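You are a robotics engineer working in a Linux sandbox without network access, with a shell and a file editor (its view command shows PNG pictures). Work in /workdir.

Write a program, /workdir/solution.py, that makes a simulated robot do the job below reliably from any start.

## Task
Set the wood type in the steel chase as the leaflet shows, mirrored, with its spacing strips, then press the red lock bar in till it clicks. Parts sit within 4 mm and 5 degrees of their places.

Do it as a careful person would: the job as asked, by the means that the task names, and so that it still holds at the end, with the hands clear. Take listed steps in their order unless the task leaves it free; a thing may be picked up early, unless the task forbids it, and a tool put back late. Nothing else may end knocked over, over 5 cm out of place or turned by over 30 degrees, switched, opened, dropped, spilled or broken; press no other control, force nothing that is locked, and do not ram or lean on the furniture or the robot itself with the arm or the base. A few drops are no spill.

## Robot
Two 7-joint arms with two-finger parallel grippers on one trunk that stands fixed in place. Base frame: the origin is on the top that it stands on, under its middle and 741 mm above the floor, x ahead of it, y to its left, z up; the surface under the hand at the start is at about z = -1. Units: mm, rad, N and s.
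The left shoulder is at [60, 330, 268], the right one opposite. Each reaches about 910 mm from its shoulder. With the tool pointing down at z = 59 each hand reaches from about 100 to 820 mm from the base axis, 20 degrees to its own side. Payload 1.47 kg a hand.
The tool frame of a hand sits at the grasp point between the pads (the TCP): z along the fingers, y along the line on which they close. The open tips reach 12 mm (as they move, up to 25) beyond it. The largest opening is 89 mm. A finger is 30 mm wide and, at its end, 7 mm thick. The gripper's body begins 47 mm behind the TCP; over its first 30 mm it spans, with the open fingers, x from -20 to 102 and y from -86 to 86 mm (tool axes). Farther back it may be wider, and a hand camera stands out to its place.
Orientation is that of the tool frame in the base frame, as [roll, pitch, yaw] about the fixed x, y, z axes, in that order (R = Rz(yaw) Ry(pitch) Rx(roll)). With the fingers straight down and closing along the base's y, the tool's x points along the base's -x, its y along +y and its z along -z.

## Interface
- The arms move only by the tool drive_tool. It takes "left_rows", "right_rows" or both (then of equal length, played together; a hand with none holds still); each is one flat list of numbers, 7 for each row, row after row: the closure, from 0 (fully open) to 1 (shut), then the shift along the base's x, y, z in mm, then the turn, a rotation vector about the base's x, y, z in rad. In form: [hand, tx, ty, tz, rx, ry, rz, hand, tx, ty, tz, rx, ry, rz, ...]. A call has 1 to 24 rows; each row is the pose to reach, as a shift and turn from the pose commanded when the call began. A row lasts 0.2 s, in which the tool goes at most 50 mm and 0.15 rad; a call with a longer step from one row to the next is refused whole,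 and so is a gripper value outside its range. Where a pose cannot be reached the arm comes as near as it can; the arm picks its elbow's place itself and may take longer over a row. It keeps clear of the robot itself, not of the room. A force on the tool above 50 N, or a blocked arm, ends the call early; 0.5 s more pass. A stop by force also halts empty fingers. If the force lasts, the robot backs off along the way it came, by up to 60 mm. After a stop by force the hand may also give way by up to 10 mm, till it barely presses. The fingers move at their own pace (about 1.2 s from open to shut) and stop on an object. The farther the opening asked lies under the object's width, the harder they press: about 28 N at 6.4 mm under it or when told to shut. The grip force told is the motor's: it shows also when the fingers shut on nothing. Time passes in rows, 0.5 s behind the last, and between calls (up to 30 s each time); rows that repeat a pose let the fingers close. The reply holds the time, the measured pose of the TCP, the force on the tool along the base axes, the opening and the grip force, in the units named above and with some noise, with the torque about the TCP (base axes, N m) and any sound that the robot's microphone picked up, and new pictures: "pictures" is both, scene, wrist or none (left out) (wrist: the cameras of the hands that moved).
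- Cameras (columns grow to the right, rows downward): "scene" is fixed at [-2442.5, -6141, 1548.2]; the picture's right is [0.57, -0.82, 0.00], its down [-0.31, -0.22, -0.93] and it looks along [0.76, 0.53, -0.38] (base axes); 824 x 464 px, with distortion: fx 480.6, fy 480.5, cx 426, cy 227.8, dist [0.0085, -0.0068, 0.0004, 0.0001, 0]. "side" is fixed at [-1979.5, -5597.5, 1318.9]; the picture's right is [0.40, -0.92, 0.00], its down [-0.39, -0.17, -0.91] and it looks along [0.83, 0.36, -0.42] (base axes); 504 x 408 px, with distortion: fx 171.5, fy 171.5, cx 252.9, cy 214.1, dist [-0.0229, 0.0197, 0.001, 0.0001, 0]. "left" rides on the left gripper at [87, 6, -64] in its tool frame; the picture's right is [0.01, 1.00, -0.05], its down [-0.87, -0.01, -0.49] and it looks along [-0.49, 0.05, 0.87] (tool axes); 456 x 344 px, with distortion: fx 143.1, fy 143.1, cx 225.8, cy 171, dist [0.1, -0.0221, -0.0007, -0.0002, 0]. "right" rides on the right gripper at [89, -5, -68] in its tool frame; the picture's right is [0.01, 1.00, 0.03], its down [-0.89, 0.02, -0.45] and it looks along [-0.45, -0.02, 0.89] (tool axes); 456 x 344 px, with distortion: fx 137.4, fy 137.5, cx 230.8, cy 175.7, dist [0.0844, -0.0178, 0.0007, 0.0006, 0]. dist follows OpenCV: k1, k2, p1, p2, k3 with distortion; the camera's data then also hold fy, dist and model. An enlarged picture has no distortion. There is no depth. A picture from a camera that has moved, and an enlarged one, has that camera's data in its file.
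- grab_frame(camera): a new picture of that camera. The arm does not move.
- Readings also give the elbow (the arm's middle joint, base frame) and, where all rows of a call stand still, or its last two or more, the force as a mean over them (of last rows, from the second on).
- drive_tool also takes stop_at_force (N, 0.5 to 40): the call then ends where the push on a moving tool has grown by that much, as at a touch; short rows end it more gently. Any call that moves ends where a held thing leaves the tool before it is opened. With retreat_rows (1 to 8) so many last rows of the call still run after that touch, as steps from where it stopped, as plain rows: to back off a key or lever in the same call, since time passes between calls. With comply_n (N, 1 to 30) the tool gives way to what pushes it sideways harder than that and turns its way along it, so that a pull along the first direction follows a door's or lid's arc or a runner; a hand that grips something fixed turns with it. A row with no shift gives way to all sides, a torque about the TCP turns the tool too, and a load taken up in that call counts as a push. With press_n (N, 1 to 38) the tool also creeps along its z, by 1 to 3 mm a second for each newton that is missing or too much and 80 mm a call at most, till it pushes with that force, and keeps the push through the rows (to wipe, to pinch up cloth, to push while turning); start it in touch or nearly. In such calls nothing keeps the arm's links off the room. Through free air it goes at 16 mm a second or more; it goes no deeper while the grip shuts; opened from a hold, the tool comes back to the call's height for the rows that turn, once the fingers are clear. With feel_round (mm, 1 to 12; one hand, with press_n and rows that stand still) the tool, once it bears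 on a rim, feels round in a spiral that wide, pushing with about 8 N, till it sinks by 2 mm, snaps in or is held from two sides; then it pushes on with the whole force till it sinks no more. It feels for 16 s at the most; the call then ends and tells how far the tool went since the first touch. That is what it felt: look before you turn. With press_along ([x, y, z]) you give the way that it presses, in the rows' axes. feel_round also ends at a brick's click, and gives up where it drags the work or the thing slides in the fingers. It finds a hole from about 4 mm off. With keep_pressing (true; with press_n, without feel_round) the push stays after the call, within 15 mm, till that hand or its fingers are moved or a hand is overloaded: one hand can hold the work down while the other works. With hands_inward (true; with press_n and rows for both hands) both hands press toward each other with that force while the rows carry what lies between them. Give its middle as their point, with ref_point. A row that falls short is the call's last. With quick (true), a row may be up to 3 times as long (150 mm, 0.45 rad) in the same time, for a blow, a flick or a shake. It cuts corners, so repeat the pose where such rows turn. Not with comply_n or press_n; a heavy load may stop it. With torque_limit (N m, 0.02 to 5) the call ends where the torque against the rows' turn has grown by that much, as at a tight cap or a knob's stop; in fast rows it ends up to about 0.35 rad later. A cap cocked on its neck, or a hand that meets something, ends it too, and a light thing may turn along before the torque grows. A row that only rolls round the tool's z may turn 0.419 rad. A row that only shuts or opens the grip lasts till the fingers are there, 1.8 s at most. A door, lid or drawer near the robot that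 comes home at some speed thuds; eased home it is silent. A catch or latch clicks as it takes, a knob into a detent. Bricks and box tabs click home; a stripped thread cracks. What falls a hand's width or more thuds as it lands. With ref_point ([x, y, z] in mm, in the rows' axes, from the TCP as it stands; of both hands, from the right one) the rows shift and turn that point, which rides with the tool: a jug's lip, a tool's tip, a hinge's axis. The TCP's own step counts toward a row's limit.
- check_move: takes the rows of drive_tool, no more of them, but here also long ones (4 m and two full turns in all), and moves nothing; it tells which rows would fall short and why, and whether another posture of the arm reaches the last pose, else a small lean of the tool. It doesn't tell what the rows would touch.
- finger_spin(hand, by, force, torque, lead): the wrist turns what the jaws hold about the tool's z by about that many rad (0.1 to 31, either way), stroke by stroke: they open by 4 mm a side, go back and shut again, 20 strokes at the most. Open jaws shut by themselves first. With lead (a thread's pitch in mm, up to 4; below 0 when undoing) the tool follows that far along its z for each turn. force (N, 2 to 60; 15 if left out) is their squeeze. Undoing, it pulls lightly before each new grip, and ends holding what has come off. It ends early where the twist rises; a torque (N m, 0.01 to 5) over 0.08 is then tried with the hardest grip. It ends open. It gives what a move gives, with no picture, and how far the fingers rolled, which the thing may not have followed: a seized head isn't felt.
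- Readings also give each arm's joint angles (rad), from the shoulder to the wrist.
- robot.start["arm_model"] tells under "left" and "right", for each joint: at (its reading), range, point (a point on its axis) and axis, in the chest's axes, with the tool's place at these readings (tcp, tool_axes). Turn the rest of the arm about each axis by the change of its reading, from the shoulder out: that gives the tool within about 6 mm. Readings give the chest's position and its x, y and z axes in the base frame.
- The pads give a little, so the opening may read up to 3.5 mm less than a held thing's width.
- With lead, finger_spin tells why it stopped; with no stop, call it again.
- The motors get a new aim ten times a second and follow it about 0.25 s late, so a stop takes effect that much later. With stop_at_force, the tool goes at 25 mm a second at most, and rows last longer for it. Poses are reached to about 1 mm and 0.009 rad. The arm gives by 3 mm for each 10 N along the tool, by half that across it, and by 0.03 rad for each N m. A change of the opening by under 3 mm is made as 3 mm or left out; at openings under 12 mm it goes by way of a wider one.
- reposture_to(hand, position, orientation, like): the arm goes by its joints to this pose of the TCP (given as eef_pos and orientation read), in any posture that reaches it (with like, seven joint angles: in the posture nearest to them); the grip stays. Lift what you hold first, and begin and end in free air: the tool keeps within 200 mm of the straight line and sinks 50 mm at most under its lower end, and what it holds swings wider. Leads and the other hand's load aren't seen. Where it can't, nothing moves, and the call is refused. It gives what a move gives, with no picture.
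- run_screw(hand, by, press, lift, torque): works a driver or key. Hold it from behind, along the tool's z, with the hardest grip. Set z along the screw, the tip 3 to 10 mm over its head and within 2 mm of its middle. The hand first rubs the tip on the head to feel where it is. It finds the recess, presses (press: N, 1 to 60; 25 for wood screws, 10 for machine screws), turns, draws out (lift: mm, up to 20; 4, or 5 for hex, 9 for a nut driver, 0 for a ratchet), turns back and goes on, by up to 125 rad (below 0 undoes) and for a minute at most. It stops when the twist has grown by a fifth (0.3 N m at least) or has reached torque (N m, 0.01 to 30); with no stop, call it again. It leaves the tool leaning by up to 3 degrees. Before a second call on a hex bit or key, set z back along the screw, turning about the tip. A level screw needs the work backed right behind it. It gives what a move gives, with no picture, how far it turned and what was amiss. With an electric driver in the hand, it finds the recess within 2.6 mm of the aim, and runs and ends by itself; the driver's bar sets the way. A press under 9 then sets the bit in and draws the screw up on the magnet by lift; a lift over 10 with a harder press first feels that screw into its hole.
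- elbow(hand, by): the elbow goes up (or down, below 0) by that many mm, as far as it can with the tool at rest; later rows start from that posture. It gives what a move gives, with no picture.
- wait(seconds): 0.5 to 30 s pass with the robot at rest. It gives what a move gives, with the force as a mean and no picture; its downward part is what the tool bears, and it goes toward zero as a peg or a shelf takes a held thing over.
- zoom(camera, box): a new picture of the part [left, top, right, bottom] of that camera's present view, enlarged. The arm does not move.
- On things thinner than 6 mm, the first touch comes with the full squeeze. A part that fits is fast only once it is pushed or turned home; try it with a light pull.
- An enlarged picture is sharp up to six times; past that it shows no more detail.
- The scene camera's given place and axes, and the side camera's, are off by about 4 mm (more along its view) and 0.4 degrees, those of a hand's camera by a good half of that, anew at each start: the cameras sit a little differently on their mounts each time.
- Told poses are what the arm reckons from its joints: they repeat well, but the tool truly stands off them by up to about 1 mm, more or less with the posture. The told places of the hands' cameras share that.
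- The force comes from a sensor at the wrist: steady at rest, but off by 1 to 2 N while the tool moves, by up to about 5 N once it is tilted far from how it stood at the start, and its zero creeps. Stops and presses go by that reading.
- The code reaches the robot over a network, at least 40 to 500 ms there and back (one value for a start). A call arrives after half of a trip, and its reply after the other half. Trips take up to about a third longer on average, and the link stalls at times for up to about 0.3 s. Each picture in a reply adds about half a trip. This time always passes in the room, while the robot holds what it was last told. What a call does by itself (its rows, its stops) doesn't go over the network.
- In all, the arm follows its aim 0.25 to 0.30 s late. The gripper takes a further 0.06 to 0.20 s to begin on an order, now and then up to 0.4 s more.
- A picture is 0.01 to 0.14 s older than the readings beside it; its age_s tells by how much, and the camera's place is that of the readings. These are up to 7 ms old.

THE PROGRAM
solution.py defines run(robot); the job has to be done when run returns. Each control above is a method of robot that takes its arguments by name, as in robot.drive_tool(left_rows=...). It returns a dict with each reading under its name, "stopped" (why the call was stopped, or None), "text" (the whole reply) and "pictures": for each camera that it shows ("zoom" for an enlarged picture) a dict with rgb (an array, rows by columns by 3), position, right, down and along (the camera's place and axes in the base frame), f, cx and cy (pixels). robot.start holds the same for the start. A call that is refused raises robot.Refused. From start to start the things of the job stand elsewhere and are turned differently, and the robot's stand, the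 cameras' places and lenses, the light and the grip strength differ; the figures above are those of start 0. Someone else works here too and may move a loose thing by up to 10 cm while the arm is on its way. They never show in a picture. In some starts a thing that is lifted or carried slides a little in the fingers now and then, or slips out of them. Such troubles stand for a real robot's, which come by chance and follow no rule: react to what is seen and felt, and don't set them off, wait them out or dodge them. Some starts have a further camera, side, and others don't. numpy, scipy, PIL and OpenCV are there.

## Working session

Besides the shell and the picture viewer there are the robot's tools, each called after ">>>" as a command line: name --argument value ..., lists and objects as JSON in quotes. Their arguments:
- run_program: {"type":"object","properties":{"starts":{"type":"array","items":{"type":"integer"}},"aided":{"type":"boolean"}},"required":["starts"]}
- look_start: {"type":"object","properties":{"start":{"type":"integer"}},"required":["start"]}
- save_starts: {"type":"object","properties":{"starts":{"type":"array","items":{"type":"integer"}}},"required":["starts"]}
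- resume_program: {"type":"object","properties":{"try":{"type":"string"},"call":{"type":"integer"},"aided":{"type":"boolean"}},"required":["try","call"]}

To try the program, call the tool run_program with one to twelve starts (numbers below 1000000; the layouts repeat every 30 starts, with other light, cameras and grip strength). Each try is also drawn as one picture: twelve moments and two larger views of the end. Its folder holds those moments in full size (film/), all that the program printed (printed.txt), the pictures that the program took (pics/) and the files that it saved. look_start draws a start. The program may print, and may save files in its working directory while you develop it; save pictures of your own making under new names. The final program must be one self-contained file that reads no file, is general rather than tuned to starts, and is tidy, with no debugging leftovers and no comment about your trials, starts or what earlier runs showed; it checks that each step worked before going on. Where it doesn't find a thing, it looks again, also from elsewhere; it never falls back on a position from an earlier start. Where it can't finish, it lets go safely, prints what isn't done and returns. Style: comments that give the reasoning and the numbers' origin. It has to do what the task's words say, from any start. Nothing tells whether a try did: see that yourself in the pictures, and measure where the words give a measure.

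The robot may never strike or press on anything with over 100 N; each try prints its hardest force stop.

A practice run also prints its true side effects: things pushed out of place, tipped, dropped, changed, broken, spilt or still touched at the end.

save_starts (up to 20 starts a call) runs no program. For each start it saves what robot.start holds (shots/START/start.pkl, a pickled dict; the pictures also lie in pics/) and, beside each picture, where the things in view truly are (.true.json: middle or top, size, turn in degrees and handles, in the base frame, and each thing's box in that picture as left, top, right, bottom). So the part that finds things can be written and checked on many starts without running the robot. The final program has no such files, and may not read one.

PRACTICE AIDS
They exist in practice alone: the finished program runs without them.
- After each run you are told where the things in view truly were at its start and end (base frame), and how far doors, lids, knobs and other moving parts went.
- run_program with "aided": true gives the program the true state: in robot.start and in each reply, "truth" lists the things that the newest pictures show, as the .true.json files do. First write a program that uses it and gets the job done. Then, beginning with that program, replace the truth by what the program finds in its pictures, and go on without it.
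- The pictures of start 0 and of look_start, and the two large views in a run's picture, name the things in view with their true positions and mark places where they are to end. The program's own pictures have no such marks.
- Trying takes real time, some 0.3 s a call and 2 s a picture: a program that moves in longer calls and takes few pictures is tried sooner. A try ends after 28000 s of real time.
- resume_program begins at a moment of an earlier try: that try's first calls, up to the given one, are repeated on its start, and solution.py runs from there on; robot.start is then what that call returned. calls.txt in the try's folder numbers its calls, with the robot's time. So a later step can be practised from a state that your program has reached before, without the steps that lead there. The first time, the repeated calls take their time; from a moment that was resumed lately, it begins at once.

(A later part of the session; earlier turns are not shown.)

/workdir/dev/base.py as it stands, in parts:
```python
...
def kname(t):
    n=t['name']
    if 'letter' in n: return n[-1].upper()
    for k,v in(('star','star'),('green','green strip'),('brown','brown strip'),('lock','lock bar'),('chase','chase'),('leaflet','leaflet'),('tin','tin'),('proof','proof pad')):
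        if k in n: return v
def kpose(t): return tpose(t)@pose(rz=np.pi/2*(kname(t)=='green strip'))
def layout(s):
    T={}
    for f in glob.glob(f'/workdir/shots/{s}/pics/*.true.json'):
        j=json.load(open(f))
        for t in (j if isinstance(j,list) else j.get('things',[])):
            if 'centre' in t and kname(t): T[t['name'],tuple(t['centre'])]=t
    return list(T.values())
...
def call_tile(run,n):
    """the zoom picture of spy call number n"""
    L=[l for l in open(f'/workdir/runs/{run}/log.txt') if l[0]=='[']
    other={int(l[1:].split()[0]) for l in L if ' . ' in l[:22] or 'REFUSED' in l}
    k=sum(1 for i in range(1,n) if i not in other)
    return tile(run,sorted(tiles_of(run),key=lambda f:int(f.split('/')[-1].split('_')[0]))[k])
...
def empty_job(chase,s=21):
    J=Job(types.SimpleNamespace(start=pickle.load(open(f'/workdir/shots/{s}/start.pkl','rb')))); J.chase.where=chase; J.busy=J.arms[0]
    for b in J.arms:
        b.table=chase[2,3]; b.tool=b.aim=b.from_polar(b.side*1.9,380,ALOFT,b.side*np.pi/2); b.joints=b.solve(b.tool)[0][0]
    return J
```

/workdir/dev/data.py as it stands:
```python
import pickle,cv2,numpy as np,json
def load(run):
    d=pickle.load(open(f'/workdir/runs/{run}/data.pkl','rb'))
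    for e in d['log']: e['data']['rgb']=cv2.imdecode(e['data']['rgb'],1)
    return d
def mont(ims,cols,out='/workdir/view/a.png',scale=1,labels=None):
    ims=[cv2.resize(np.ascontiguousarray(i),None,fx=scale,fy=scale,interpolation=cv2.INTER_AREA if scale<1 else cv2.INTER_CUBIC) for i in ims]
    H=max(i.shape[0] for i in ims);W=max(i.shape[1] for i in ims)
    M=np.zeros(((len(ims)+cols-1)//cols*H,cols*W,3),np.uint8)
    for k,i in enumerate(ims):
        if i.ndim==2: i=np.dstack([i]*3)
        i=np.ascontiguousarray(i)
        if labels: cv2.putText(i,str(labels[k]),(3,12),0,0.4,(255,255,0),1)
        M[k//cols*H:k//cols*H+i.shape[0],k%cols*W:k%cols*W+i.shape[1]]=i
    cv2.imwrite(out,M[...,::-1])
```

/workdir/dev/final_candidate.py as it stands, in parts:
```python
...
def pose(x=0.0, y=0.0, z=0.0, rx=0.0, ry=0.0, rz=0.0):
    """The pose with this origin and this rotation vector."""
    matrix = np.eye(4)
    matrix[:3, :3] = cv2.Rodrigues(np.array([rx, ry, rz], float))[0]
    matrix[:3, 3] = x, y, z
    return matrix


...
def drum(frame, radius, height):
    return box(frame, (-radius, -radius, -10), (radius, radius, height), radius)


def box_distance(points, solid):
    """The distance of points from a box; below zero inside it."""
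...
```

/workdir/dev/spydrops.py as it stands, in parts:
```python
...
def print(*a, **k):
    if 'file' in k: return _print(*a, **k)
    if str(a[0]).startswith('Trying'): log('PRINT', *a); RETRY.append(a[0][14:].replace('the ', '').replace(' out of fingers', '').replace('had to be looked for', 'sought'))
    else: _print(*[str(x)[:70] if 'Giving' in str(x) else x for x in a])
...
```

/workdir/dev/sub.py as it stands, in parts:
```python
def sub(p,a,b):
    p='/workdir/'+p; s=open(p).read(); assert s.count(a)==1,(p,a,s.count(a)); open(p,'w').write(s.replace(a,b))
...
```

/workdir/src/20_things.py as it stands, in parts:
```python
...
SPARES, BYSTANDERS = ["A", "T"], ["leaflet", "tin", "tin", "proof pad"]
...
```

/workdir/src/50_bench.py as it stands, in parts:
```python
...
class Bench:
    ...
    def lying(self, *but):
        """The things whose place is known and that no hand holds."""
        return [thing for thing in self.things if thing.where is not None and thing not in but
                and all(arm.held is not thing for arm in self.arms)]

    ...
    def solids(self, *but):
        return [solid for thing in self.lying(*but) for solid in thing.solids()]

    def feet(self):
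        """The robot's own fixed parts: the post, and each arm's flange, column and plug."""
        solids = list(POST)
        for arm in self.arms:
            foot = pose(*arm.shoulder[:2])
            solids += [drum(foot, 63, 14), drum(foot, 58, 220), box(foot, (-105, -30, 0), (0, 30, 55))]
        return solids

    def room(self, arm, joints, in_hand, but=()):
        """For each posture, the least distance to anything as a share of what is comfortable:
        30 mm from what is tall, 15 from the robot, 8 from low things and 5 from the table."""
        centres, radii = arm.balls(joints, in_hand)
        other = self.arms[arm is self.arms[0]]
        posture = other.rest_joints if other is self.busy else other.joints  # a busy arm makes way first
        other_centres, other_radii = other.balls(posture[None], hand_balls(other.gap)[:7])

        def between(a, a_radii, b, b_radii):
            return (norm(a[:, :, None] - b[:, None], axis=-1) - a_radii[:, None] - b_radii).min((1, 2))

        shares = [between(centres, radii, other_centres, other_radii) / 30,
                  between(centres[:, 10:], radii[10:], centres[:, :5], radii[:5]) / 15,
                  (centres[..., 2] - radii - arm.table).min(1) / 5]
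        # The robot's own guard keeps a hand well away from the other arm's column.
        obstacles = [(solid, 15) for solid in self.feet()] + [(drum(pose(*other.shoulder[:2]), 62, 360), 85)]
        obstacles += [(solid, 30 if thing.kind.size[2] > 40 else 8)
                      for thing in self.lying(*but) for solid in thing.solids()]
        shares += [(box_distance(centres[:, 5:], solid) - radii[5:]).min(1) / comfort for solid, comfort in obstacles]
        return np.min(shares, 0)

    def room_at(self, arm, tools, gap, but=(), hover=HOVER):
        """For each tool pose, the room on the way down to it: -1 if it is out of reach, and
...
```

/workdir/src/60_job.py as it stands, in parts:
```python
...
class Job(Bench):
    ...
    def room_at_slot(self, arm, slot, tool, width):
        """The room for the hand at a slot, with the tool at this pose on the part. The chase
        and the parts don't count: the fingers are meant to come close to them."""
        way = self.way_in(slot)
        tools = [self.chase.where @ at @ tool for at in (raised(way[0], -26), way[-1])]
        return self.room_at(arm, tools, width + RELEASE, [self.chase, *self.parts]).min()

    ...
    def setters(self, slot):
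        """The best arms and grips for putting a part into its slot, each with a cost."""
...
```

```bash
cd /workdir; grep -n "^RIM\|^BED\|RIM,\|BED," src/*.py | head -5; W=190 dev/lg 036_start172 430 626 | grep -v "\. drive" | grep "MISFIT\|grip\|TROUBLE\|REFUSED\|held" | head -50; echo ----; W=170 dev/lg 036_start172 650 730 | head -70
```

```text
src/20_things.py:156:BED, RIM = 4.0, 16.0  # the heights of the chase's bed and walls; it is 180 x 150 inside
src/20_things.py:209:        self.name, self.seat = name, pose(x, y, BED, rz=turn)
[434 813] sight l star [197.37 -138.13 3.27] [-0. -0. -1451.] score 0.93 weak 0.93 seen 1.00 err [0.37 0.87 -1.23] -0.1deg tilt 0 MISFIT [0.48 -0.28 -0.33 -0.11 0.19]
[434 813] grip right tilt 0.6 width 42.0 gap 55.0 [0 0 6]
[446 838] held K tips [-0.33 -0.4 14.6 ] axis [544.17 -1.94] yaw -2 score 0.93 weak 0.69 seen 0.91 err [-0.73 0.09 0.11] 0.0deg tilt 0
[450 844] held K tips [0.65 0.28 13.9 ] axis [433.35 -2.43] yaw 10 score 0.70 weak 0.46 seen 0.89 err [0.78 -0.31 1.67] 0.6deg tilt 1
[453 852] grip left tilt 0.0 width 42 gap 55 [0. 0. 13.5]
[466 878] held K tips [0.02 0.13 14.28] axis [7.98 3.21] yaw -2 score 0.89 weak 0.83 seen 0.92 err [0.66 1.19 -0.84] 0.3deg tilt 0
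[473 887] held K tips [-0.67 0.38 13.72] axis [2.32 4.15] yaw -1 score 0.99 weak 0.99 seen 0.85 err [0.11 0.25 -0.78] 0.0deg tilt 1
[478 896] sight l K [201.38 -170.61 3.78] [0. 0. -1451.] score 0.95 weak 0.95 seen 1.00 err [0.38 0.39 -0.72] -0.1deg tilt 0 MISFIT [0.45 -0.19 0.01 -0.02 0.24]
[478 896] grip left tilt 0.0 width 42 gap 55 [4.5 0. 13.5]
[487 911] held E tips [5.73 0.13 13.79] axis [13.16 1.66] yaw 2 score 0.94 weak 0.91 seen 0.89 err [0.99 0.95 -0.67] -0.4deg tilt 0
[494 920] held E tips [5.64 0.32 13.55] axis [14.85 3.18] yaw 0 score 0.94 weak 0.92 seen 0.78 err [-0.11 0.98 0.1 ] -0.0deg tilt 1
[499 929] sight l E [204.67 -199.58 3.98] [0. 0. -1454.] score 1.00 weak 1.00 seen 1.00 err [0.67 0.42 -0.52] -0.3deg tilt 0 MISFIT [0.54 -0.29 0.17 -0.2 0.27]
[499 929] grip left tilt 0.0 width 42 gap 55 [4.5 0. 13.5]
[521 958] TROUBLE sight the E had to be looked for
[521 958] TROUBLE pick the E had to be looked for
[521 958] grip left tilt 0.0 width 42 gap 55 [4.5 0. 13.5]
[526 970] held E tips [5.08 0.2 13.68] axis [11.13 2.16] yaw 2 score 0.94 weak 0.91 seen 0.78 err [0.03 0.99 -0.68] -0.3deg tilt 0
[531 976] held E tips [6.21 0.08 13.56] axis [19.74 3.91] yaw -1 score 0.96 weak 0.85 seen 0.89 err [0.36 1.14 -0.66] -0.3deg tilt 1
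[536 986] sight l E [207.62 -223.36 3.94] [0. 0. -1453.] score 1.00 weak 1.00 seen 1.00 err [0.62 0.64 -0.56] -0.2deg tilt 0 MISFIT [0.79 -0.22 0.09 -0.14 0.32]
[536 986] grip right tilt 0.0 width 42.0 gap 55.0 [0 0 6]
[554 1021] held W tips [0.05 0.14 6.38] axis [8.34 0.18] yaw 4 score 0.98 weak 0.97 seen 0.85 err [-0.64 -0.06 -0.45] -0.5deg tilt 0
[557 1024] held W tips [0.08 -0.02 6.15] axis [8.43 1.53] yaw 2 score 0.98 weak 0.97 seen 0.91 err [-0.71 -0.75 0.28] 0.1deg tilt 0
[560 1032] grip left tilt 0.0 width 42 gap 55 [0. 0. 13.5]
[573 1058] held W tips [0.99 -0.02 14.18] axis [10.8 1.81] yaw -1 score 0.96 weak 0.93 seen 0.93 err [0.58 -0.15 -0.94] 0.3deg tilt 0
[575 1063] . repos l 0 [142.3 5.6 86.5] F [0.7 -0.1 0.1] gap 33.5 stopped: the held thing left the tool
[575 1063] TROUBLE set_in the W slipped out of the fingers
[586 1075] grip left tilt 0.0 width 42 gap 55 [0. 0. 13.5]
[594 1096] held W tips [0.15 0.1 13.58] axis [10.6 0.05] yaw -2 score 0.98 weak 0.96 seen 0.94 err [0.04 0.39 -0.94] 0.3deg tilt 0
[598 1104] REFUSED reposture_to [209.84 -260.58 79.05] it found no way there; nothing moved
[599 1104] REFUSED reposture_to [209.84 -260.58 79.05] it found no way there; nothing moved
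[600 1104] REFUSED reposture_to [209.84 -260.58 79.05] it found no way there; nothing moved
[600 1104] TROUBLE set_in the left arm has no clear way
[601 1104] REFUSED reposture_to [209.84 -260.58 79.05] it found no way there; nothing moved
[602 1104] REFUSED reposture_to [209.84 -260.58 79.05] it found no way there; nothing moved
[603 1104] REFUSED reposture_to [209.84 -260.58 79.05] it found no way there; nothing moved
[605 1108] REFUSED reposture_to [209.84 -260.58 79.05] it found no way there; nothing moved
[606 1108] REFUSED reposture_to [209.84 -260.58 79.05] it found no way there; nothing moved
[607 1108] REFUSED reposture_to [209.84 -260.58 79.05] it found no way there; nothing moved
[610 1116] REFUSED reposture_to [209.84 -260.58 79.05] it found no way there; nothing moved
[611 1116] REFUSED reposture_to [209.84 -260.58 79.05] it found no way there; nothing moved
[612 1116] REFUSED reposture_to [209.84 -260.58 79.05] it found no way there; nothing moved
[612 1116] TROUBLE set_in the left arm has no clear way
[614 1118] held W tips [0.48 0.23 19.16] axis [20.36 10.2 ] yaw 11 score 0.99 weak 0.98 seen 0.93 err [0.79 0.37 -1.12] -0.6deg tilt 1
[617 1126] grip right tilt 0.8 width 42 gap 55 [9. 0. 13.5]
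----
[650 1189] . drive r 6 [344.5 -368.7 85. ] F [-1.7 0.6 0.3] gap 54.0 
[662 1204] sight r chase [230.92 -188.11 -0.09] [-3. -2. -1457.] score 0.99 weak 0.87 seen 0.93 err [-0.08 -0.08 -0.09] -0.5deg tilt 0 
[663 1204] sight r E [206.75 -227.98 4.36] [-0. -0. -1444.] score 1.00 weak 1.00 seen 1.00 err [-0.25 0.02 -0.14] -0.8deg tilt 0 MISFIT [4.89 -0.54 0.31 0.72 0.18]
[663 1204] push_home E
[664 1207] . drive l 2 [-62.6 690.4 344.9] F [0.3 -0.2 0.3] gap 0.0 
[664 1207] park right
[673 1225] REFUSED reposture_to [209.46 -250.9 84.89] it found no way there; nothing moved
[675 1228] REFUSED reposture_to [209.46 -250.9 84.89] it found no way there; nothing moved
[677 1229] REFUSED reposture_to [209.46 -250.9 84.89] it found no way there; nothing moved
[677 1229] TROUBLE push_home the left arm has no clear way
[677 1229] PRINT Trying again: the left arm has no clear way.
[679 1231] sight l chase [231.94 -188.09 -0.2 ] [-5. -1. -1449.] score 0.95 weak 0.29 seen 0.91 err [0.95 -0.05 -0.2 ] -0.0deg tilt 0 
[680 1231] sight l E [207.46 -228.23 3.79] [-0. 0. -1437.] score 1.00 weak 1.00 seen 1.00 err [0.47 -0.23 -0.71] -0.3deg tilt 0 MISFIT [4.9 -1.16 -0.21 0.7 0.24]
[680 1231] push_home E
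[684 1241] sight l chase [231.11 -187.95 0.14] [-3. -2. -1450.] score 0.96 weak 0.87 seen 0.57 err [0.12 0.07 0.14] -0.1deg tilt 0 
[685 1246] . drive l 19 [206.3 -251. 47.7] F [0.4 0.4 -0.2] gap 0.0 
[686 1248] . drive l 4 [205.6 -243.7 47.3] F [0.4 0.5 -0.4] gap 0.0 
[687 1251] . drive l 12 [205.3 -241.1 48. ] F [0.9 -2.6 -0.1] gap 0.0 stopped in row 12: the force
[688 1252] . drive l 2 [205.2 -245.6 46.4] F [0.4 0.4 0. ] gap 0.0 
[689 1253] . drive l 3 [205.1 -245.6 98.6] F [0.3 0.4 -0.2] gap 0.0 
[690 1253] sight l chase [231.34 -187.72 0.07] [-2. -3. -1452.] score 0.95 weak 0.87 seen 0.56 err [0.33 0.3 0.07] -0.2deg tilt 0 
[691 1253] sight l E [206.51 -223.06 4.14] [0. 0. -1451.] score 1.00 weak 1.00 seen 0.54 err [0.51 0.94 -0.36] -0.1deg tilt 0 MISFIT [0.15 -0.85 -0.01 0.04 0.16]
[691 1253] REVIEWED g-0.4+0.7 b+0.4-0.3 Y+0.6-0.2 R+0.4-0.2 R+0.4-0.2 U+0.5-0.4 C+0.8-0.2 b-0.7-0.2 s+0.4-0.0 K+0.4-0.1 E+0.4-0.3 E+0.1-0.8
[691 1253] TROUBLE set_in the W caught on something
[691 1253] PRINT Trying again: the W caught on something.
[691 1253] pick W
[691 1253] grip right tilt 0.8 width 42 gap 55 [9. 0. 13.5]
[691 1253] park left
[700 1272] . drive r 2 [343.1 -369.1 83.4] F [-1.2 0.6 0.5] gap 54.0 
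[701 1272] sight r W [324.4 -349.46 0.15] [1. -0. 2353.] score 0.87 weak 0.69 seen 0.69 err [-0.59 0.53 -0.35] -0.2deg tilt 0 
[702 1278] . drive r 22 [329.8 -355.2 41.6] F [-1.2 0.9 0.7] gap 54.0 
[703 1280] . drive r 2 [330. -355.5 41.7] F [-1.1 0.9 0.7] gap 42.1 
[704 1280] held W tips [9.14 -0.06 24.74] axis [710.65 0.86] yaw 0 score 1.00 weak 1.00 seen 0.22 err [0.21 0.19 -0.07] -0.9deg tilt 0
[705 1283] . drive r 6 [342.2 -368.3 83.1] F [-1.2 0.6 -0.1] gap 42.1 
[705 1283] set_in right W
[711 1290] sight r chase [231.3 -187.99 -0.29] [1. -0. -1452.] score 0.97 weak 0.97 seen 0.55 err [0.29 0.01 -0.29] -0.2deg tilt 0 
[712 1290] held W tips [8.58 0.12 26.12] axis [756.16 1.31] yaw 0 score 0.83 weak 0.62 seen 0.83 err [0.3 0.29 -0.47] -0.2deg tilt 1
[713 1296] . drive r 23 [207.3 -248.3 53.9] F [-1.2 -4.1 4.5] gap 42.1 stopped in row 20: the force
[714 1297] . drive r 4 [207. -246.6 83.2] F [-1.1 0.2 0.6] gap 42.1 
[714 1297] TROUBLE set_in the W caught on something
[714 1297] PRINT Trying again: the W caught on something.
[714 1297] set_in right W
[716 1298] sight r chase [231.43 -188.04 -0.37] [1. -0. -1450.] score 0.78 weak 0.77 seen 0.45 err [0.42 -0.04 -0.37] -0.1deg tilt 0 
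[717 1298] held W tips [8.39 -0.13 26.8 ] axis [757.66 2.45] yaw 0 score 0.97 weak 0.92 seen 0.22 err [-0.02 -0.21 -0.99] -0.5deg tilt 3
[718 1304] . drive r 23 [207.3 -249.4 52.7] F [-0.9 -1. 1.6] gap 42.1 stopped in row 21: the force
[719 1306] . drive r 4 [207.5 -249.3 83.6] F [-1.2 0.3 0.3] gap 42.1 
[719 1306] review
[719 1306] set_aside right
[723 1311] held W tips [8.3 -0.26 26.24] axis [754.35 3.9 ] yaw 0 score 0.97 weak 0.92 seen 0.22 err [0.28 -0.01 -0.41] -1.2deg tilt 3
[724 1315] . drive r 18 [332.2 -356.4 42.4] F [-1.2 0.7 0.3] gap 42.1 
[725 1317] . drive r 2 [332.1 -356.3 42.4] F [-1.3 1.1 0.3] gap 54.0 
[726 1319] . drive r 6 [345.3 -369.9 84.5] F [-1.3 0.8 0.2] gap 54.0 
```

```bash
cd /workdir; cat src/20_things.py; ls runs/036_start172 runs/036_start172/film | head -40
```

```text
# --------------------------------------------------------------------------------------
# The things. Sizes and outlines were measured in enlarged pictures. A thing's frame has
# its origin in the middle of its foot, with x to the right and y up as the leaflet's
# view "from above" shows it.
# --------------------------------------------------------------------------------------

# Weights of red, green and blue that are high inside an outline. The coloured ones add
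# up to zero, so that shadows on the grey table make no edges. GREY is lighter or darker.
# BLACK is weak, or the grain in bright red paint would pass for its edges.
WOOD, NAVY, GREEN, RED = (1, 0, -1), (-1, 0, 1), (-1, 1, 0), (1, -1, 0)
BLACK, WHITE, SHEET, GREY = (-0.25, 0, 0), (0.3, 0.4, 0.3), (0, 0.3, 0.7), (1 / 3,) * 3

# The corners of the mirrored letter faces, as x y pairs; a hole follows after a bar.
FACES = {
    "A": (40, "-4.3 18.5 -17.3 -18.5 -10.1 -18.5 -6.8 -9 6.7 -9 10 -18.5 17.2 -18.5 4.2 18.5"
              "| 0 12 5 -3.3 -5 -3.3"),
    "C": (28, "0 18.4 -5.5 17.1 -9.2 13.3 -11 8.6 -7 6.7 -4.5 10.9 -.5 12.6 3.6 10.8 6.2 4.5 6.2 -4.5 3.6 -10.8 "
              "-.5 -12.6 -4.5 -10.9 -7 -6.1 -11 -8.3 -9.2 -13.3 -5.5 -17.1 0 -18.4 5.2 -16.8 9.2 -11.8 "
              "11.2 -4 11.2 4 9.2 11.8 5.2 16.8"),
    "E": (24, "-8.8 18.5 -8.8 12.4 4.5 12.4 4.5 3 -7.8 3 -7.8 -2.8 4.5 -2.8 4.5 -12.4 -9.4 -12.4 -9.4 -18.5 "
              "9.4 -18.5 9.4 18.5"),
    "K": (34, "-13.2 18.5 -.4 2.8 -14.3 -18.5 -6.9 -18.5 4.2 -1.6 8.1 -5.8 8.1 -18.5 14.4 -18.5 14.4 18.5 "
              "8.1 18.5 8.1 2 -6 18.5"),
    "R": (32, "-2.5 18.5 -7.3 17 -10.8 13 -11.9 8 -10.6 1.5 -5.9 -3.2 -13.4 -18.5 -6.8 -18.5 .2 -4.4 7.4 -4.4 "
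              "7.4 -18.5 13.4 -18.5 13.4 18.5 | 7.4 12.5 7.4 1.4 -1.8 1.4 -4.8 3.4 -5.9 7 -4.8 10.7 -1.6 12.5"),
    "T": (26, "-10.5 18.5 -10.5 12.4 -2.5 12.4 -2.5 -18.5 2.5 -18.5 2.5 12.4 10.5 12.4 10.5 18.5"),
    "U": (30, "-12.5 18.5 -12.5 -6 -11 -12 -7.2 -16.4 -2.5 -18.4 2.5 -18.4 7.2 -16.4 11 -12 12.5 -6 12.5 18.5 "
              "6.5 18.5 6.4 -6 4.6 -10.6 1.7 -12.4 -1.7 -12.4 -4.6 -10.6 -6.4 -6 -6.5 18.5"),
    "W": (44, "-19.3 18.5 -11.9 -18.5 -5.1 -18.5 0 8.5 5.1 -18.5 11.9 -18.5 19.3 18.5 13.4 18.5 8.4 -9.5 "
              "3.1 18.5 -3.1 18.5 -8.4 -9.5 -13.4 18.5"),
    "Y": (36, "-15.2 18.5 -3.5 -3.4 -3.5 -18.5 3.5 -18.5 3.5 -3.4 15.2 18.5 8.3 18.5 0 3 -8.3 18.5"),
}


def rectangle(x0, y0, x1, y1):
    return np.array([(x0, y0), (x1, y0), (x1, y1), (x0, y1)], float)


def ring(count, radius):
    angles = np.arange(count) * 2 * np.pi / count
    return np.c_[np.cos(angles), np.sin(angles)] * radius


# An outline is a list of points on edges. Each edge parts two faces, of which the first
# looks outward. Feature numbers tell the sides of a body from what is on top of it (0),
# and lowest is the sine of the flattest view from above in which the edge shows.
OUTLINE = np.dtype([("point", float, 3), ("along", float, 3), ("faces", float, (2, 3)),
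                    ("tint", float, 3), ("feature", int), ("lowest", float)])
SIDES = (1, 2, 3, 4)


def shape(corners, foot, top, tint, features=(0,), lowest=(0.3, 0.3)):
    """The outline of a raised or painted shape that lies to the left of its sides."""
    corners = np.pad(np.array(corners, float), ((0, 0), (0, 3 - len(corners[0]))))
    rows = []
    for a, b, feature in zip(corners, np.roll(corners, -1, 0), itertools.cycle(features)):
        length = norm(b - a)
        along = (b - a) / length
        for point in np.linspace(a, b, 2 + max(1, round(min(length / 2, 8 + length / 8))))[1:-1]:
            rows += [(point + z * UP, along, (np.cross(along, UP), side * UP), tint, feature, sine)
                     for z, side, sine in zip((top, foot), (1, -1), lowest)]
    return np.array(rows, OUTLINE)


def body(width, depth, height, tint):
    """The outline of a block, with its upright edges."""
    corners = rectangle(-width / 2, -depth / 2, width / 2, depth / 2)
    uprights = [((x, y, z), UP, ((np.sign(x), 0, 0), (0, np.sign(y), 0)), tint, 5, -1)
                for x, y in corners for z in np.arange(4, height - 1, 2.5)]
    return np.r_[shape(corners, 0, height, tint, SIDES, (-1, -1)), np.array(uprights, OUTLINE)]


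def chamfered(outline, width, height):
    """The outline of a block whose long lower edges are cut off."""
    cut = (outline["point"][:, 2] == 0) & (outline["along"][:, 0] != 0)
    upper, lower, outward = outline[cut], outline[cut], outline["faces"][cut, 0]
    upper["point"] += height * UP
    lower["point"] -= width * outward
    upper["faces"][:, 1] = lower["faces"][:, 0] = (height * outward - width * UP) / np.hypot(width, height)
    outline[cut] = upper
    return np.r_[outline, lower]


def moved(outline, where):
    outline = outline.copy()
    outline["point"] = apply(where, outline["point"])
    for field in ("along", "faces"):
        outline[field] = outline[field] @ where[:3, :3].T
    return outline


def silhouette(outline, eye):
    """The part of an outline that shows from an eye, given in the same frame: the edges
    with just one face toward it, unless they are seen too much from their end or side."""
    view = eye - outline["point"]
    view /= norm(view, axis=1, keepdims=True)
    facing = np.einsum("nij,nj->ni", outline["faces"], view) > 0
    steep = (np.cross(outline["faces"][:, 0], outline["along"]) * view).sum(1) > outline["lowest"]
    return outline[(facing[:, 0] != facing[:, 1]) & (np.abs((outline["along"] * view).sum(1)) < 0.9) & steep]


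class Kind:
    """A sort of thing. It looks the same after a turn by period. It is searched for by its
    key, the level top edges of its first shape, which is about twice grain wide."""

    def __init__(self, name, size, period, grain, first, *others):
        self.name, self.size, self.period, self.grain = name, np.array(size, float), period, grain
        self.first, self.outline = first, np.concatenate([first, *others])
        self.key = first[(first["faces"][:, 1, 2] > 0) & (first["point"][:, 2] == first["point"][0, 2])]
        self.key_middle = pose(*self.key["point"][:, :2].mean(0), first["point"][:2, 2].mean())
        self.middle = pose(z=size[2] / 2)

    def stands(self):
        """The faces that it can lie on, foot first: a frame in the middle of each, with z
        up, and the size along that frame's axes. Long parts don't stand on end."""
        size = self.size - [0, 0, 9 * (self.name == "lock bar")]  # less the handle
        for x, y in [(0, 0), (1, 0), (-1, 0), (2, 0)] + [(0, 1), (0, -1)] * (self.name in TYPE):
            turn = pose(0, 0, size[2] / 2, x * np.pi / 2, y * np.pi / 2)
            turned = np.abs(size @ turn[:3, :3]).round()
            yield turn @ pose(z=-turned[2] / 2), turned

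    def stand_for(self, where):
        """The one of its stands that faces down most in this pose."""
        return min(self.stands(), key=lambda face: lean_of(where @ face[0]))


def make_kinds():
    # Type is 42 deep, with a body 21 high and a face that stands 2 higher.
    for name, (width, face) in FACES.items():
        face = np.concatenate([shape(np.array(text.split(), float).reshape(-1, 2), 21, 23, NAVY)
                               for text in face.split("|")])
        yield Kind(name, (width, 42, 23), 2 * np.pi, 2, face, body(width, 42, 21, WOOD))
    star = ring(16, np.tile([[1], [0.46]], (8, 1))) * [13.5, 17.5]
    yield Kind("star", (32, 42, 23), np.pi, 2, shape(star, 21, 23, RED), body(32, 42, 21, GREY))
    yield Kind("green strip", (149, 20, 12), np.pi, 7, body(149, 20, 12, GREEN))
    yield Kind("brown strip", (158, 20, 12), np.pi, 7, body(158, 20, 12, WOOD))
    # Only the lock bar's rounded handle, off its middle, tells which way round it lies.
    yield Kind("lock bar", (158, 24, 21), 2 * np.pi, 7, chamfered(body(158, 24, 12, RED), 1.7, 3.4),
               shape(rectangle(-19.5, -9.5, 19.5, 1.5), 12, 20, BLACK, lowest=(-0.5, 0)))
    # The dark steel has faint edges; the red band on the bed and the red label are sharp.
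    yield Kind("chase", (212, 182, 16), 2 * np.pi, 5,
               shape(rectangle(-66, -71.5, 86, -53.5), 4.2, 4.2, RED, SIDES),
               shape(rectangle(-15.2, -87.7, 35.2, -77.3), 16.2, 16.2, RED))
    # What stands about: an A3 sheet that leans back, tins with a white disc, a pad of paper.
    sheet = [(-210, -96, 0), (210, -96, 0), (210, 56, 265), (-210, 56, 265)]
    yield Kind("leaflet", (420, 193, 265), 2 * np.pi, 7, shape(sheet, 0, 0, SHEET, SIDES, (-1, -1)))
    yield Kind("tin", (82, 82, 60), 0.1, 4, shape(ring(24, 32.3), 60, 60, WHITE))
    yield Kind("proof pad", (210, 148, 12), np.pi, 7, body(210, 148, 12, WHITE))


KINDS = {kind.name: kind for kind in make_kinds()}
TYPE = [*FACES, "star"]
SPARES, BYSTANDERS = ["A", "T"], ["leaflet", "tin", "tin", "proof pad"]
BED, RIM = 4.0, 16.0  # the heights of the chase's bed and walls; it is 180 x 150 inside


class Thing:
    """Something on the table. where is None for as long as it has to be looked for."""

    def __init__(self, name):
        self.name, self.kind = name, KINDS[name]
        self.where = None
        self.trust = 0  # how many more single views may fail to show it where a search found it

    def is_trusted(self):
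        self.trust -= 1
        return self.trust >= 0

    def is_really(self, other, where):
        """Whether what passes for this thing at a pose must be another one, whose place is known."""
        if self.name in BYSTANDERS:
            return any(all(np.abs(inv(a) @ b)[:2, 3] < kind.size[:2] / 2)
                       for kind, a, b in ((self.kind, where, other.where), (other.kind, other.where, where)))
        return (apart(where @ self.kind.key_middle, other.where @ other.kind.key_middle) < 19
                and not (self.name in TYPE and other.name == "chase"))

    def corners(self, margin=0.0):
        half = self.kind.size / 2
        return CUBE * (half + [margin, margin, 0]) + [0, 0, half[2]]

    def solids(self):
        x, y, z = self.kind.size / [2, 2, 1]
        if self.name == "chase":
            return [box(self.where, (-x, -y, 0), (x, y, BED)),
                    *(box(self.where, (s * 90, -y, 0), (s * x, y, RIM)) for s in (-1, 1)),
                    *(box(self.where, (-x, s * 75, 0), (x, s * y, RIM)) for s in (-1, 1))]
        if self.name == "leaflet":  # the foot, and the sheet with the struts behind it
            return [box(self.where, (-x, -y, 0), (x, y, 4)),
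                    box(self.where @ pose(y=-y, rx=-0.52), (-x, 0, 0), (x, 70, 306))]
        if self.name == "lock bar":
            return [box(self.where, (-x, -y, 0), (x, y, 12)), box(self.where, (-20, -10, 0), (20, 2, z))]
        if self.name in TYPE:  # the body; the thin face hides next to nothing
            z -= 2
        return [box(self.where, (-x, -y, 0), (x, y, z), x if self.name == "tin" else 0)]

    def balls(self):
        """The long edges of a part as balls (x, y, z, radius), for keeping it clear."""
        x, y, z = self.kind.size / [2, 2, 1] - 4
        return np.array(list(itertools.product(np.linspace(-x, x, int(x / 9) + 2), (-y, y), (4, z), [4])))


class Slot:
    """A place in the chase, with all parts pushed to its left and top walls. That leaves
    2 mm of play at the end of each row and behind the lock bar."""

    def __init__(self, name, x, y, turn=0.0, free=(False, True)):
        self.name, self.seat = name, pose(x, y, BED, rz=turn)
        self.free = np.array(free)  # whether the bed is still bare to its right, and below it
        self.part = None  # the part that is meant for it
        self.offset = None  # its pose, seen from the seat, once it is set
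        self.catches = self.pushes = 0  # how often the part has caught, and was pushed home


def leaflet_steps():
    """The slots in the leaflet's order: CURRY and WEEK with a star, read from the right.
    Their places follow from the parts' sizes, counted from the walls at x = -90 and y = 75."""
    yield Slot("green strip", -80, 0, np.pi / 2, free=(True, False))
    for top, row in ((75, "Y R R U C"), (13, "star K E E W")):
        yield Slot("brown strip", 10, top - 10)
        left = -70
        for name in row.split():
            width = KINDS[name].size[0]
            yield Slot(name, left + width / 2, top - 41, free=(name != row[-1], True))
            left += width
    yield Slot("lock bar", 10, -61)
runs/036_start172:
calls.txt
film
film.png
log.txt
pics
printed.txt
round512.pkl
round521.pkl
round586.pkl
round660.pkl
round736.pkl
round758.pkl
round803.pkl
round836.pkl
solution.py
start.pkl

runs/036_start172/film:
00_0s.png
01_35s.png
02_111s.png
03_162s.png
04_231s.png
05_360s.png
06_498s.png
07_768s.png
08_901s.png
09_1056s.png
10_1304s.png
11_1497s.png
```

View /workdir/runs/036_start172/film/10_1304s.png

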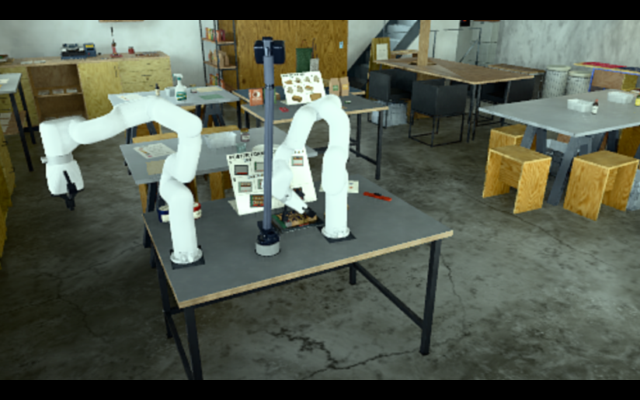

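```bash
cd /workdir; ls runs/036_start172/pics | grep -E "^(63[4-6]|71[1-7])"; python - <<'E'
import json,glob,numpy as np
for n in (635,636,712,717):
    for f in glob.glob(f'/workdir/runs/036_start172/pics/*{n}*.json'):
        j=json.load(open(f)); p=np.array(j['position']); c,s=np.cos(-1.452),np.sin(-1.452)
        d=p[:2]-[231.3,-188]; print(f[-20:],p,'chase frame',d@[c,s],d@[-s,c])
E
cat dev/base.py | head -80
```

```text
634_zoom.json
634_zoom.png
635_zoom.json
635_zoom.png
712_zoom.json
712_zoom.png
713_zoom.json
713_zoom.png
715_zoom.json
715_zoom.png
716_zoom.json
716_zoom.png
2/pics/635_zoom.json [167.7 -75.4 235.4] chase frame -119.34408423305088 -49.8067220219767
2/pics/712_zoom.json [ 312.2 -120.5  237.3] chase frame -57.436227052238344 88.32972218910076
import sys,glob,types
sys.path.insert(0,'/workdir/dev')
from data import *
for f in sorted(glob.glob('/workdir/src/*.py')): exec(compile(open(f).read(),f,'exec'))
np.set_printoptions(suppress=True,precision=2,linewidth=200)
def arms_for(run):
    s=int(run.split('start')[1]); f=f'/workdir/runs/{run}/start.pkl'; st=pickle.load(open(f if glob.glob(f) else f'/workdir/shots/{s}/start.pkl','rb'))
    r=types.SimpleNamespace(start=st)
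    return {n:Arm(r,n) for n in('left','right')}
def tpose(t): return pose(t['centre'][0],t['centre'][1],t['foot_top_z'][0],rz=np.radians(t['yaw']))
def draw(pic,outline,where,scale=1,im=None,blockers=(),reach=1.5):
    if im is None: im=cv2.resize(np.clip(np.nan_to_num(pic.rgb)*1.3,0,255).astype(np.uint8),None,fx=scale,fy=scale,interpolation=cv2.INTER_CUBIC)
    e=Edges(pic,pic.visible(outline,where,blockers),where,reach,True)
    for p in pic.project(apply(where,silhouette(outline,apply(inv(where),pic.camera[:3,3]))['point']))[0]:
        if np.abs(p).max()<5000: cv2.circle(im,tuple(np.round((p+.5)*scale-.5).astype(int).tolist()),1,(255,0,255),-1)
    for p,h in zip(e.marks,e.hits(where)): cv2.circle(im,tuple(np.round((p+.5)*scale-.5).astype(int).tolist()),1,(0,255,0) if h else (255,255,0),-1)
    return im
def survey_pics(run):
    d=load(run);A=arms_for(run)
    L=[e for e in d['log'] if e['tag']=='survey']
    return [Picture([a['data'],b['data']],A[a['arm']]) for a,b in zip(L[::2],L[1::2])],d['truth'],A
def u8(rgb,g=1.3): return np.clip(np.nan_to_num(rgb)*g,0,255).astype(np.uint8)
def kname(t):
    n=t['name']
    if 'letter' in n: return n[-1].upper()
    for k,v in(('star','star'),('green','green strip'),('brown','brown strip'),('lock','lock bar'),('chase','chase'),('leaflet','leaflet'),('tin','tin'),('proof','proof pad')):
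        if k in n: return v
def kpose(t): return tpose(t)@pose(rz=np.pi/2*(kname(t)=='green strip'))
def layout(s):
    T={}
    for f in glob.glob(f'/workdir/shots/{s}/pics/*.true.json'):
        j=json.load(open(f))
        for t in (j if isinstance(j,list) else j.get('things',[])):
            if 'centre' in t and kname(t): T[t['name'],tuple(t['centre'])]=t
    return list(T.values())
def tile(run,n):
    p=f'/workdir/runs/{run}/pics/{n:03d}_zoom' if isinstance(n,int) else n[:-5]
    d=json.load(open(p+'.json')); d['rgb']=cv2.imread(p+'.png')[...,::-1].copy(); return d
def tiles_of(run): return sorted(glob.glob(f'/workdir/runs/{run}/pics/*_zoom.json'))
def run_survey(run):
    A=arms_for(run); F=tiles_of(run)[:28]
    return [Picture([tile(run,a),tile(run,b)],A['left' if i<7 else 'right']) for i,(a,b) in enumerate(zip(F[::2],F[1::2]))],A
def call_tile(run,n):
    """the zoom picture of spy call number n"""
    L=[l for l in open(f'/workdir/runs/{run}/log.txt') if l[0]=='[']
    other={int(l[1:].split()[0]) for l in L if ' . ' in l[:22] or 'REFUSED' in l}
    k=sum(1 for i in range(1,n) if i not in other)
    return tile(run,sorted(tiles_of(run),key=lambda f:int(f.split('/')[-1].split('_')[0]))[k])
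import re
def nums(s): return [float(x) for x in re.findall(r'-?\d+\.?\d*',s)]
def logged_pic(run,n):
    A=arms_for(run);last={};arm=None
    for l in open(f'/workdir/runs/{run}/log.txt'):
        if l[0]!='[' or int(l[1:].split()[0])>=n: break
        b=l[11:].split()
        if b[0]=='CAL': v=nums(l[11:]); A[b[1]].mount_error=pose(*v[1:4],*np.array(v[4:7])/1000)
        if b[0]=='.': arm=A['left' if b[2]=='l' else 'right']; arm.gap=float(b[b.index('gap')+1])
        if b[0]=='sight': v=nums(l[l.index('[',11):]); last[l[11:l.index('[',11)].strip()[8:]]=pose(*v[:3],*np.array(v[3:6])/1000)
    return Picture([call_tile(run,n)],arm),last
def job_at(run,n):
    """the job's state and pictures at the look_round that ended with call n"""
    d=pickle.load(open(f'/workdir/runs/{run}/round{n}.pkl','rb')); s=int(run.split('start')[1])
    f=f'/workdir/runs/{run}/start.pkl'
    st=pickle.load(open(f if glob.glob(f) else f'/workdir/shots/{s}/start.pkl','rb'))
    J=Job(types.SimpleNamespace(start=st)); a=J.arms[d['arm']=='right']; J.busy=a
    for b in J.arms:
        b.table=d['table']; b.tool=b.aim=b.from_polar(b.side*1.9,380,ALOFT,b.side*np.pi/2); b.joints=b.solve(b.tool)[0][0]
    a.mount_error=d['error']; a.gap=d['gap']
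    for t,w in zip(J.things,d['wheres']): t.where=w
    for x,(i,o) in zip(J.slots,d['slots']): x.part=None if i is None else J.things[i]; x.offset=o
    L=[l for l in open(f'/workdir/runs/{run}/log.txt') if l[0]=='[']
    other={int(l[1:].split()[0]) for l in L if ' . ' in l[:22] or 'REFUSED' in l}
    Z=[i for i in range(1,n+1) if i not in other][-2*d['count']:]
    pics=[Picture([call_tile(run,i),call_tile(run,j)],a) for i,j in zip(Z[::2],Z[1::2])]
    return J,pics,d
def showfit(J,pic,thing,f,scale=1): return draw(pic,J.outline_of(thing,f.where),f.where,scale,blockers=J.blockers(thing))
def why(J,arm,joints,in_hand,but=()):
    centres, radii = arm.balls(joints, in_hand); other=J.arms[arm is J.arms[0]]
    oc,orr=other.balls(other.joints[None], hand_balls(other.gap)[:7]); out=[]
    d=norm(centres[:,:,None]-oc[:,None],axis=-1)-radii[:,None]-orr; out.append((d.min()/30,'other',np.unravel_index(d.argmin(),d.shape)))
```

```bash
cd /workdir/dev; python - <<'E'
from base import *
for n in (635,636,712,717):
    j=call_tile('036_start172',n); p=np.array(j['position']); c,s=np.cos(-1.452),np.sin(-1.452)
    d=p[:2]-[231.3,-188]; print(n,p,'chase frame',d@[c,s],d@[-s,c])
a=[call_tile('036_start172',n)['rgb'] for n in (635,636,712,717)]
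print([x.shape for x in a])
a=[cv2.resize(x,(600,452)) for x in a]
cv2.imwrite('/tmp/a.png',np.vstack([np.hstack(a[:2]),np.hstack(a[2:])])[...,::-1])
E
```

```text
635 [ 195.3 -144.5   69.4] chase frame -47.46002821140367 -30.590778384551893
636 [ 195.3 -144.5   69.5] chase frame -47.46002821140367 -30.590778384551893
712 [ 194.2 -142.7   69. ] chase frame -49.37771064526008 -31.46969480997507
717 [ 195.  -144.2   61.2] chase frame -47.79346894581182 -30.85310885673797
[(347, 456, 3), (347, 456, 3), (347, 456, 3), (347, 456, 3)]
```

View /tmp/a.png

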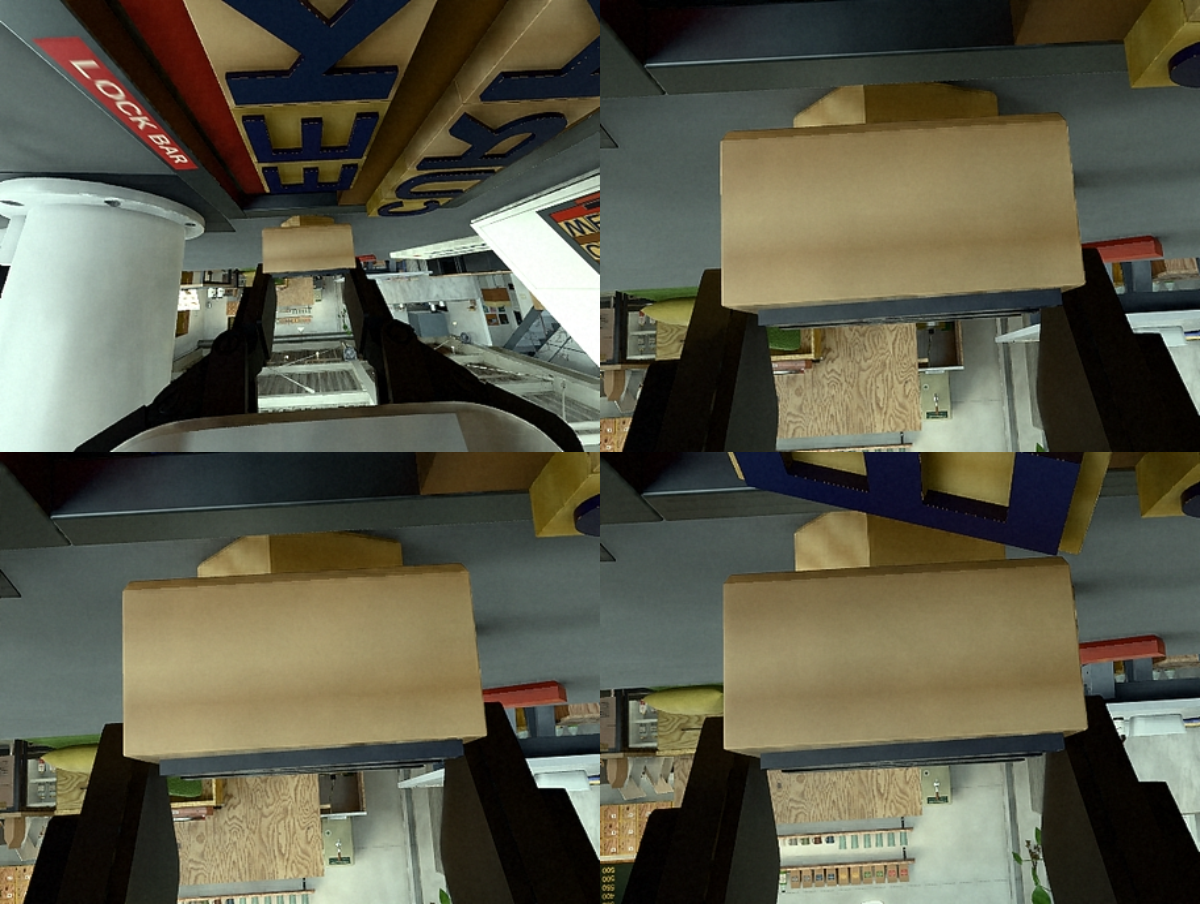

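```bash
cd /workdir/dev; sed -n 80,140p base.py; ls ../shots | sort -n | tr '\n' ' '; cat sub.py; grep -n "but" ../src/5*.py ../src/6*.py | grep -v '"""\|#' | head -30
```

```text
    d=norm(centres[:,:,None]-oc[:,None],axis=-1)-radii[:,None]-orr; out.append((d.min()/30,'other',np.unravel_index(d.argmin(),d.shape)))
    d=norm(centres[:,10:,None]-centres[:,None,:5],axis=-1)-radii[10:,None]-radii[:5]; out.append((d.min()/15,'self',np.unravel_index(d.argmin(),d.shape)))
    ob=[(s,15,f'foot{i}') for i,s in enumerate(J.feet())]+[(drum(pose(*other.shoulder[:2]),62,360),45,'column')]+[(s,30 if t.kind.size[2]>40 else 8,t.name) for t in J.lying(*but) for s in t.solids()]
    for s,c,n in ob:
        d=box_distance(centres[:,5:],s)-radii[5:]; i=np.unravel_index(d.argmin(),d.shape); out.append((d.min()/c,n,(i[0],i[1]+5)))
    return [(round(float(a),2),b,tuple(map(int,c))) for a,b,c in sorted(out,key=lambda o:o[0])[:3]]
def empty_job(chase,s=21):
    J=Job(types.SimpleNamespace(start=pickle.load(open(f'/workdir/shots/{s}/start.pkl','rb')))); J.chase.where=chase; J.busy=J.arms[0]
    for b in J.arms:
        b.table=chase[2,3]; b.tool=b.aim=b.from_polar(b.side*1.9,380,ALOFT,b.side*np.pi/2); b.joints=b.solve(b.tool)[0][0]
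    return J
0 1 2 3 5 6 7 8 9 10 11 12 13 14 15 16 17 18 19 20 21 22 23 24 25 26 27 28 29 34 61 62 63 64 65 68 70 74 75 79 82 98 100 104 105 109 112 135 142 def sub(p,a,b):
    p='/workdir/'+p; s=open(p).read(); assert s.count(a)==1,(p,a,s.count(a)); open(p,'w').write(s.replace(a,b))
def between(p,a,z,b):
    p='/workdir/'+p; s=open(p).read(); assert s.count(a)==1,(p,a,s.count(a)); i=s.index(a); j=s.index(z,i) if z else len(s); open(p,'w').write(s[:i]+b+s[j:])
../src/50_bench.py:33:    def lying(self, *but):
../src/50_bench.py:35:        return [thing for thing in self.things if thing.where is not None and thing not in but
../src/50_bench.py:44:    def solids(self, *but):
../src/50_bench.py:45:        return [solid for thing in self.lying(*but) for solid in thing.solids()]
../src/50_bench.py:55:    def room(self, arm, joints, in_hand, but=()):
../src/50_bench.py:72:                      for thing in self.lying(*but) for solid in thing.solids()]
../src/50_bench.py:76:    def room_at(self, arm, tools, gap, but=(), hover=HOVER):
../src/50_bench.py:85:            rooms = np.minimum(self.room(arm, joints, hand_balls(gap), but), arm.ease(joints))
../src/60_job.py:101:        but = [slot.part, *(other.part for other in self.filled() if slot.name == "lock bar")]
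../src/60_job.py:102:        return self.room_at(arm, [place @ lies @ grip.tool for place in places], grip.gap, but)
../src/60_job.py:360:        chase. Where room is short the hand leans, but never toward that pose's y, which is
```

```bash
cd /workdir/dev; cat > /tmp/t1.py <<'E'
from base import *
import multiprocessing as mp
def one(s):
    L=layout(s); ch=[t for t in L if kname(t)=='chase']
    if not ch: return None
    J=empty_job(kpose(ch[0]),s)
    for t in L:
        n=kname(t)
        if n in BYSTANDERS+SPARES:
            th=next((x for x in J.things if x.name==n and x.where is None),None)
            if th: th.where=kpose(t)
    out=[]
    for slot,part in zip(J.slots,J.parts):
        o=J.setters(slot)
        out.append((round(min([c for c,*_ in o],default=9),2),len(o)))
        slot.part=part; slot.offset=pose(); part.where=J.chase.where@slot.seat
    return s,out
S=sorted(int(x.split('/')[-1]) for x in glob.glob('/workdir/shots/*'))
R=[r for r in mp.Pool(8).map(one,S) if r]
pickle.dump(R,open(sys.argv[1],'wb'))
E
nproc; time PYTHONPATH=. python /tmp/t1.py /tmp/before.pkl
cat > /tmp/e.py <<'E'
from sub import *
between('src/50_bench.py','''        shares = [between(centres, radii, other_centres''','''    def room_at(''','''        def distance(solid, fingers=True):
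            some = (np.arange(len(radii)) >= 5) & ((radii > 5) | fingers)
            return (box_distance(centres[:, some], solid) - radii[some]).min(1)

        shares = [between(centres, radii, other_centres, other_radii) / 30,
                  between(centres[:, 10:], radii[10:], centres[:, :5], radii[:5]) / 15,
                  (centres[..., 2] - radii - arm.table).min(1) / 5,
                  distance(drum(pose(*other.shoulder[:2]), 62, 360)) / 85]  # the robot's own guard is wide there
        shares += [distance(solid) / 15 for solid in self.feet()]
        shares += [distance(solid, thing not in but) / (30 if thing.kind.size[2] > 40 else 8)
                   for thing in self.lying() for solid in thing.solids()]
        return np.min(shares, 0)

''')
sub('src/50_bench.py','''8 from low things and 5 from the table."""''','''8 from low things and 5 from the table.
        The fingers may touch the things in but; the camera and the rest of the hand may not."""''')
sub('src/60_job.py','''with the tool at this pose on the part. The chase
        and the parts don't count: the fingers are meant to come close to them."""''','''with the tool at this pose on the part. The fingers
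        are meant to come close to the chase and the parts."""''')
E
PYTHONPATH=. python /tmp/e.py; time PYTHONPATH=. python /tmp/t1.py /tmp/after.pkl; python - <<'E'
import pickle
a,b=(pickle.load(open(f'/tmp/{n}.pkl','rb')) for n in('before','after'))
N='g b Y R R U C b s K E E W L'.split()
for (s,x),(_,y) in zip(a,b):
    d=[f'{n}:{float(p[0])},{p[1]}->{float(q[0])},{q[1]}' for n,p,q in zip(N,x,y) if p!=q]
    if d or max(q[0] for q in y)>-0.3: print(s,d,'worst',max(q[0] for q in y))
E
```

```text
2Traceback (most recent call last):
  File "/tmp/t1.py", line 1, in <module>
    from base import *
  File "/workdir/dev/base.py", line 3, in <module>
    from data import *
  File "/workdir/dev/data.py", line 1, in <module>
    import pickle,cv2,numpy as np,json
ModuleNotFoundError: No module named 'cv2'

real	0m0.025s
user	0m0.021s
sys	0m0.004s
Traceback (most recent call last):
  File "/tmp/t1.py", line 1, in <module>
    from base import *
  File "/workdir/dev/base.py", line 3, in <module>
    from data import *
  File "/workdir/dev/data.py", line 1, in <module>
    import pickle,cv2,numpy as np,json
ModuleNotFoundError: No module named 'cv2'

real	0m0.024s
user	0m0.020s
sys	0m0.004s
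Traceback (most recent call last):
  File "<stdin>", line 2, in <module>
  File "<stdin>", line 2, in <genexpr>
FileNotFoundError: [Errno 2] No such file or directory: '/tmp/before.pkl'
```

```bash
cd /workdir/dev; export PYTHONPATH=.:$PYTHONPATH OMP_NUM_THREADS=1; sed -i 's/Pool(8)/Pool(2)/' /tmp/t1.py; sed 's#^import multi#exec(open("/workdir/dev/final_candidate.py").read())\nimport multi#' /tmp/t1.py | sed 's/J=empty_job(kpose(ch\[0\]),s)/J=empty_job(kpose(ch[0]),s); J.__class__=Job/' > /tmp/t0.py; time python /tmp/t0.py /tmp/before.pkl;  time python /tmp/t1.py /tmp/after.pkl; cat > /tmp/c.py <<'E'
import pickle
a,b=(pickle.load(open(f'/tmp/{n}.pkl','rb')) for n in('before','after'))
N='g b Y R R U C b s K E E W L'.split()
for (s,x),(_,y) in zip(a,b):
    d=[f'{n}:{float(p[0])},{p[1]}->{float(q[0])},{q[1]}' for n,p,q in zip(N,x,y) if p!=q]
    if d or max(q[0] for q in y)>-0.3: print(s,d,'worst',max(q[0] for q in y))
E
python /tmp/c.py
```

```text
21 ['W:-0.27,3->-0.27,2', 'L:-0.26,2->-0.26,1'] worst -0.26
62 ['s:0.09,2->0.09,1'] worst 0.1
63 ['E:-0.27,4->-0.27,3', 'W:0.07,3->0.07,2', 'L:-0.27,6->-0.27,4'] worst 0.07
64 ['C:0.06,3->0.06,2'] worst 0.06
real	0m23.151s
user	0m40.049s
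sys	0m0.080s

real	0m27.290s
user	0m47.661s
sys	0m0.064s
```

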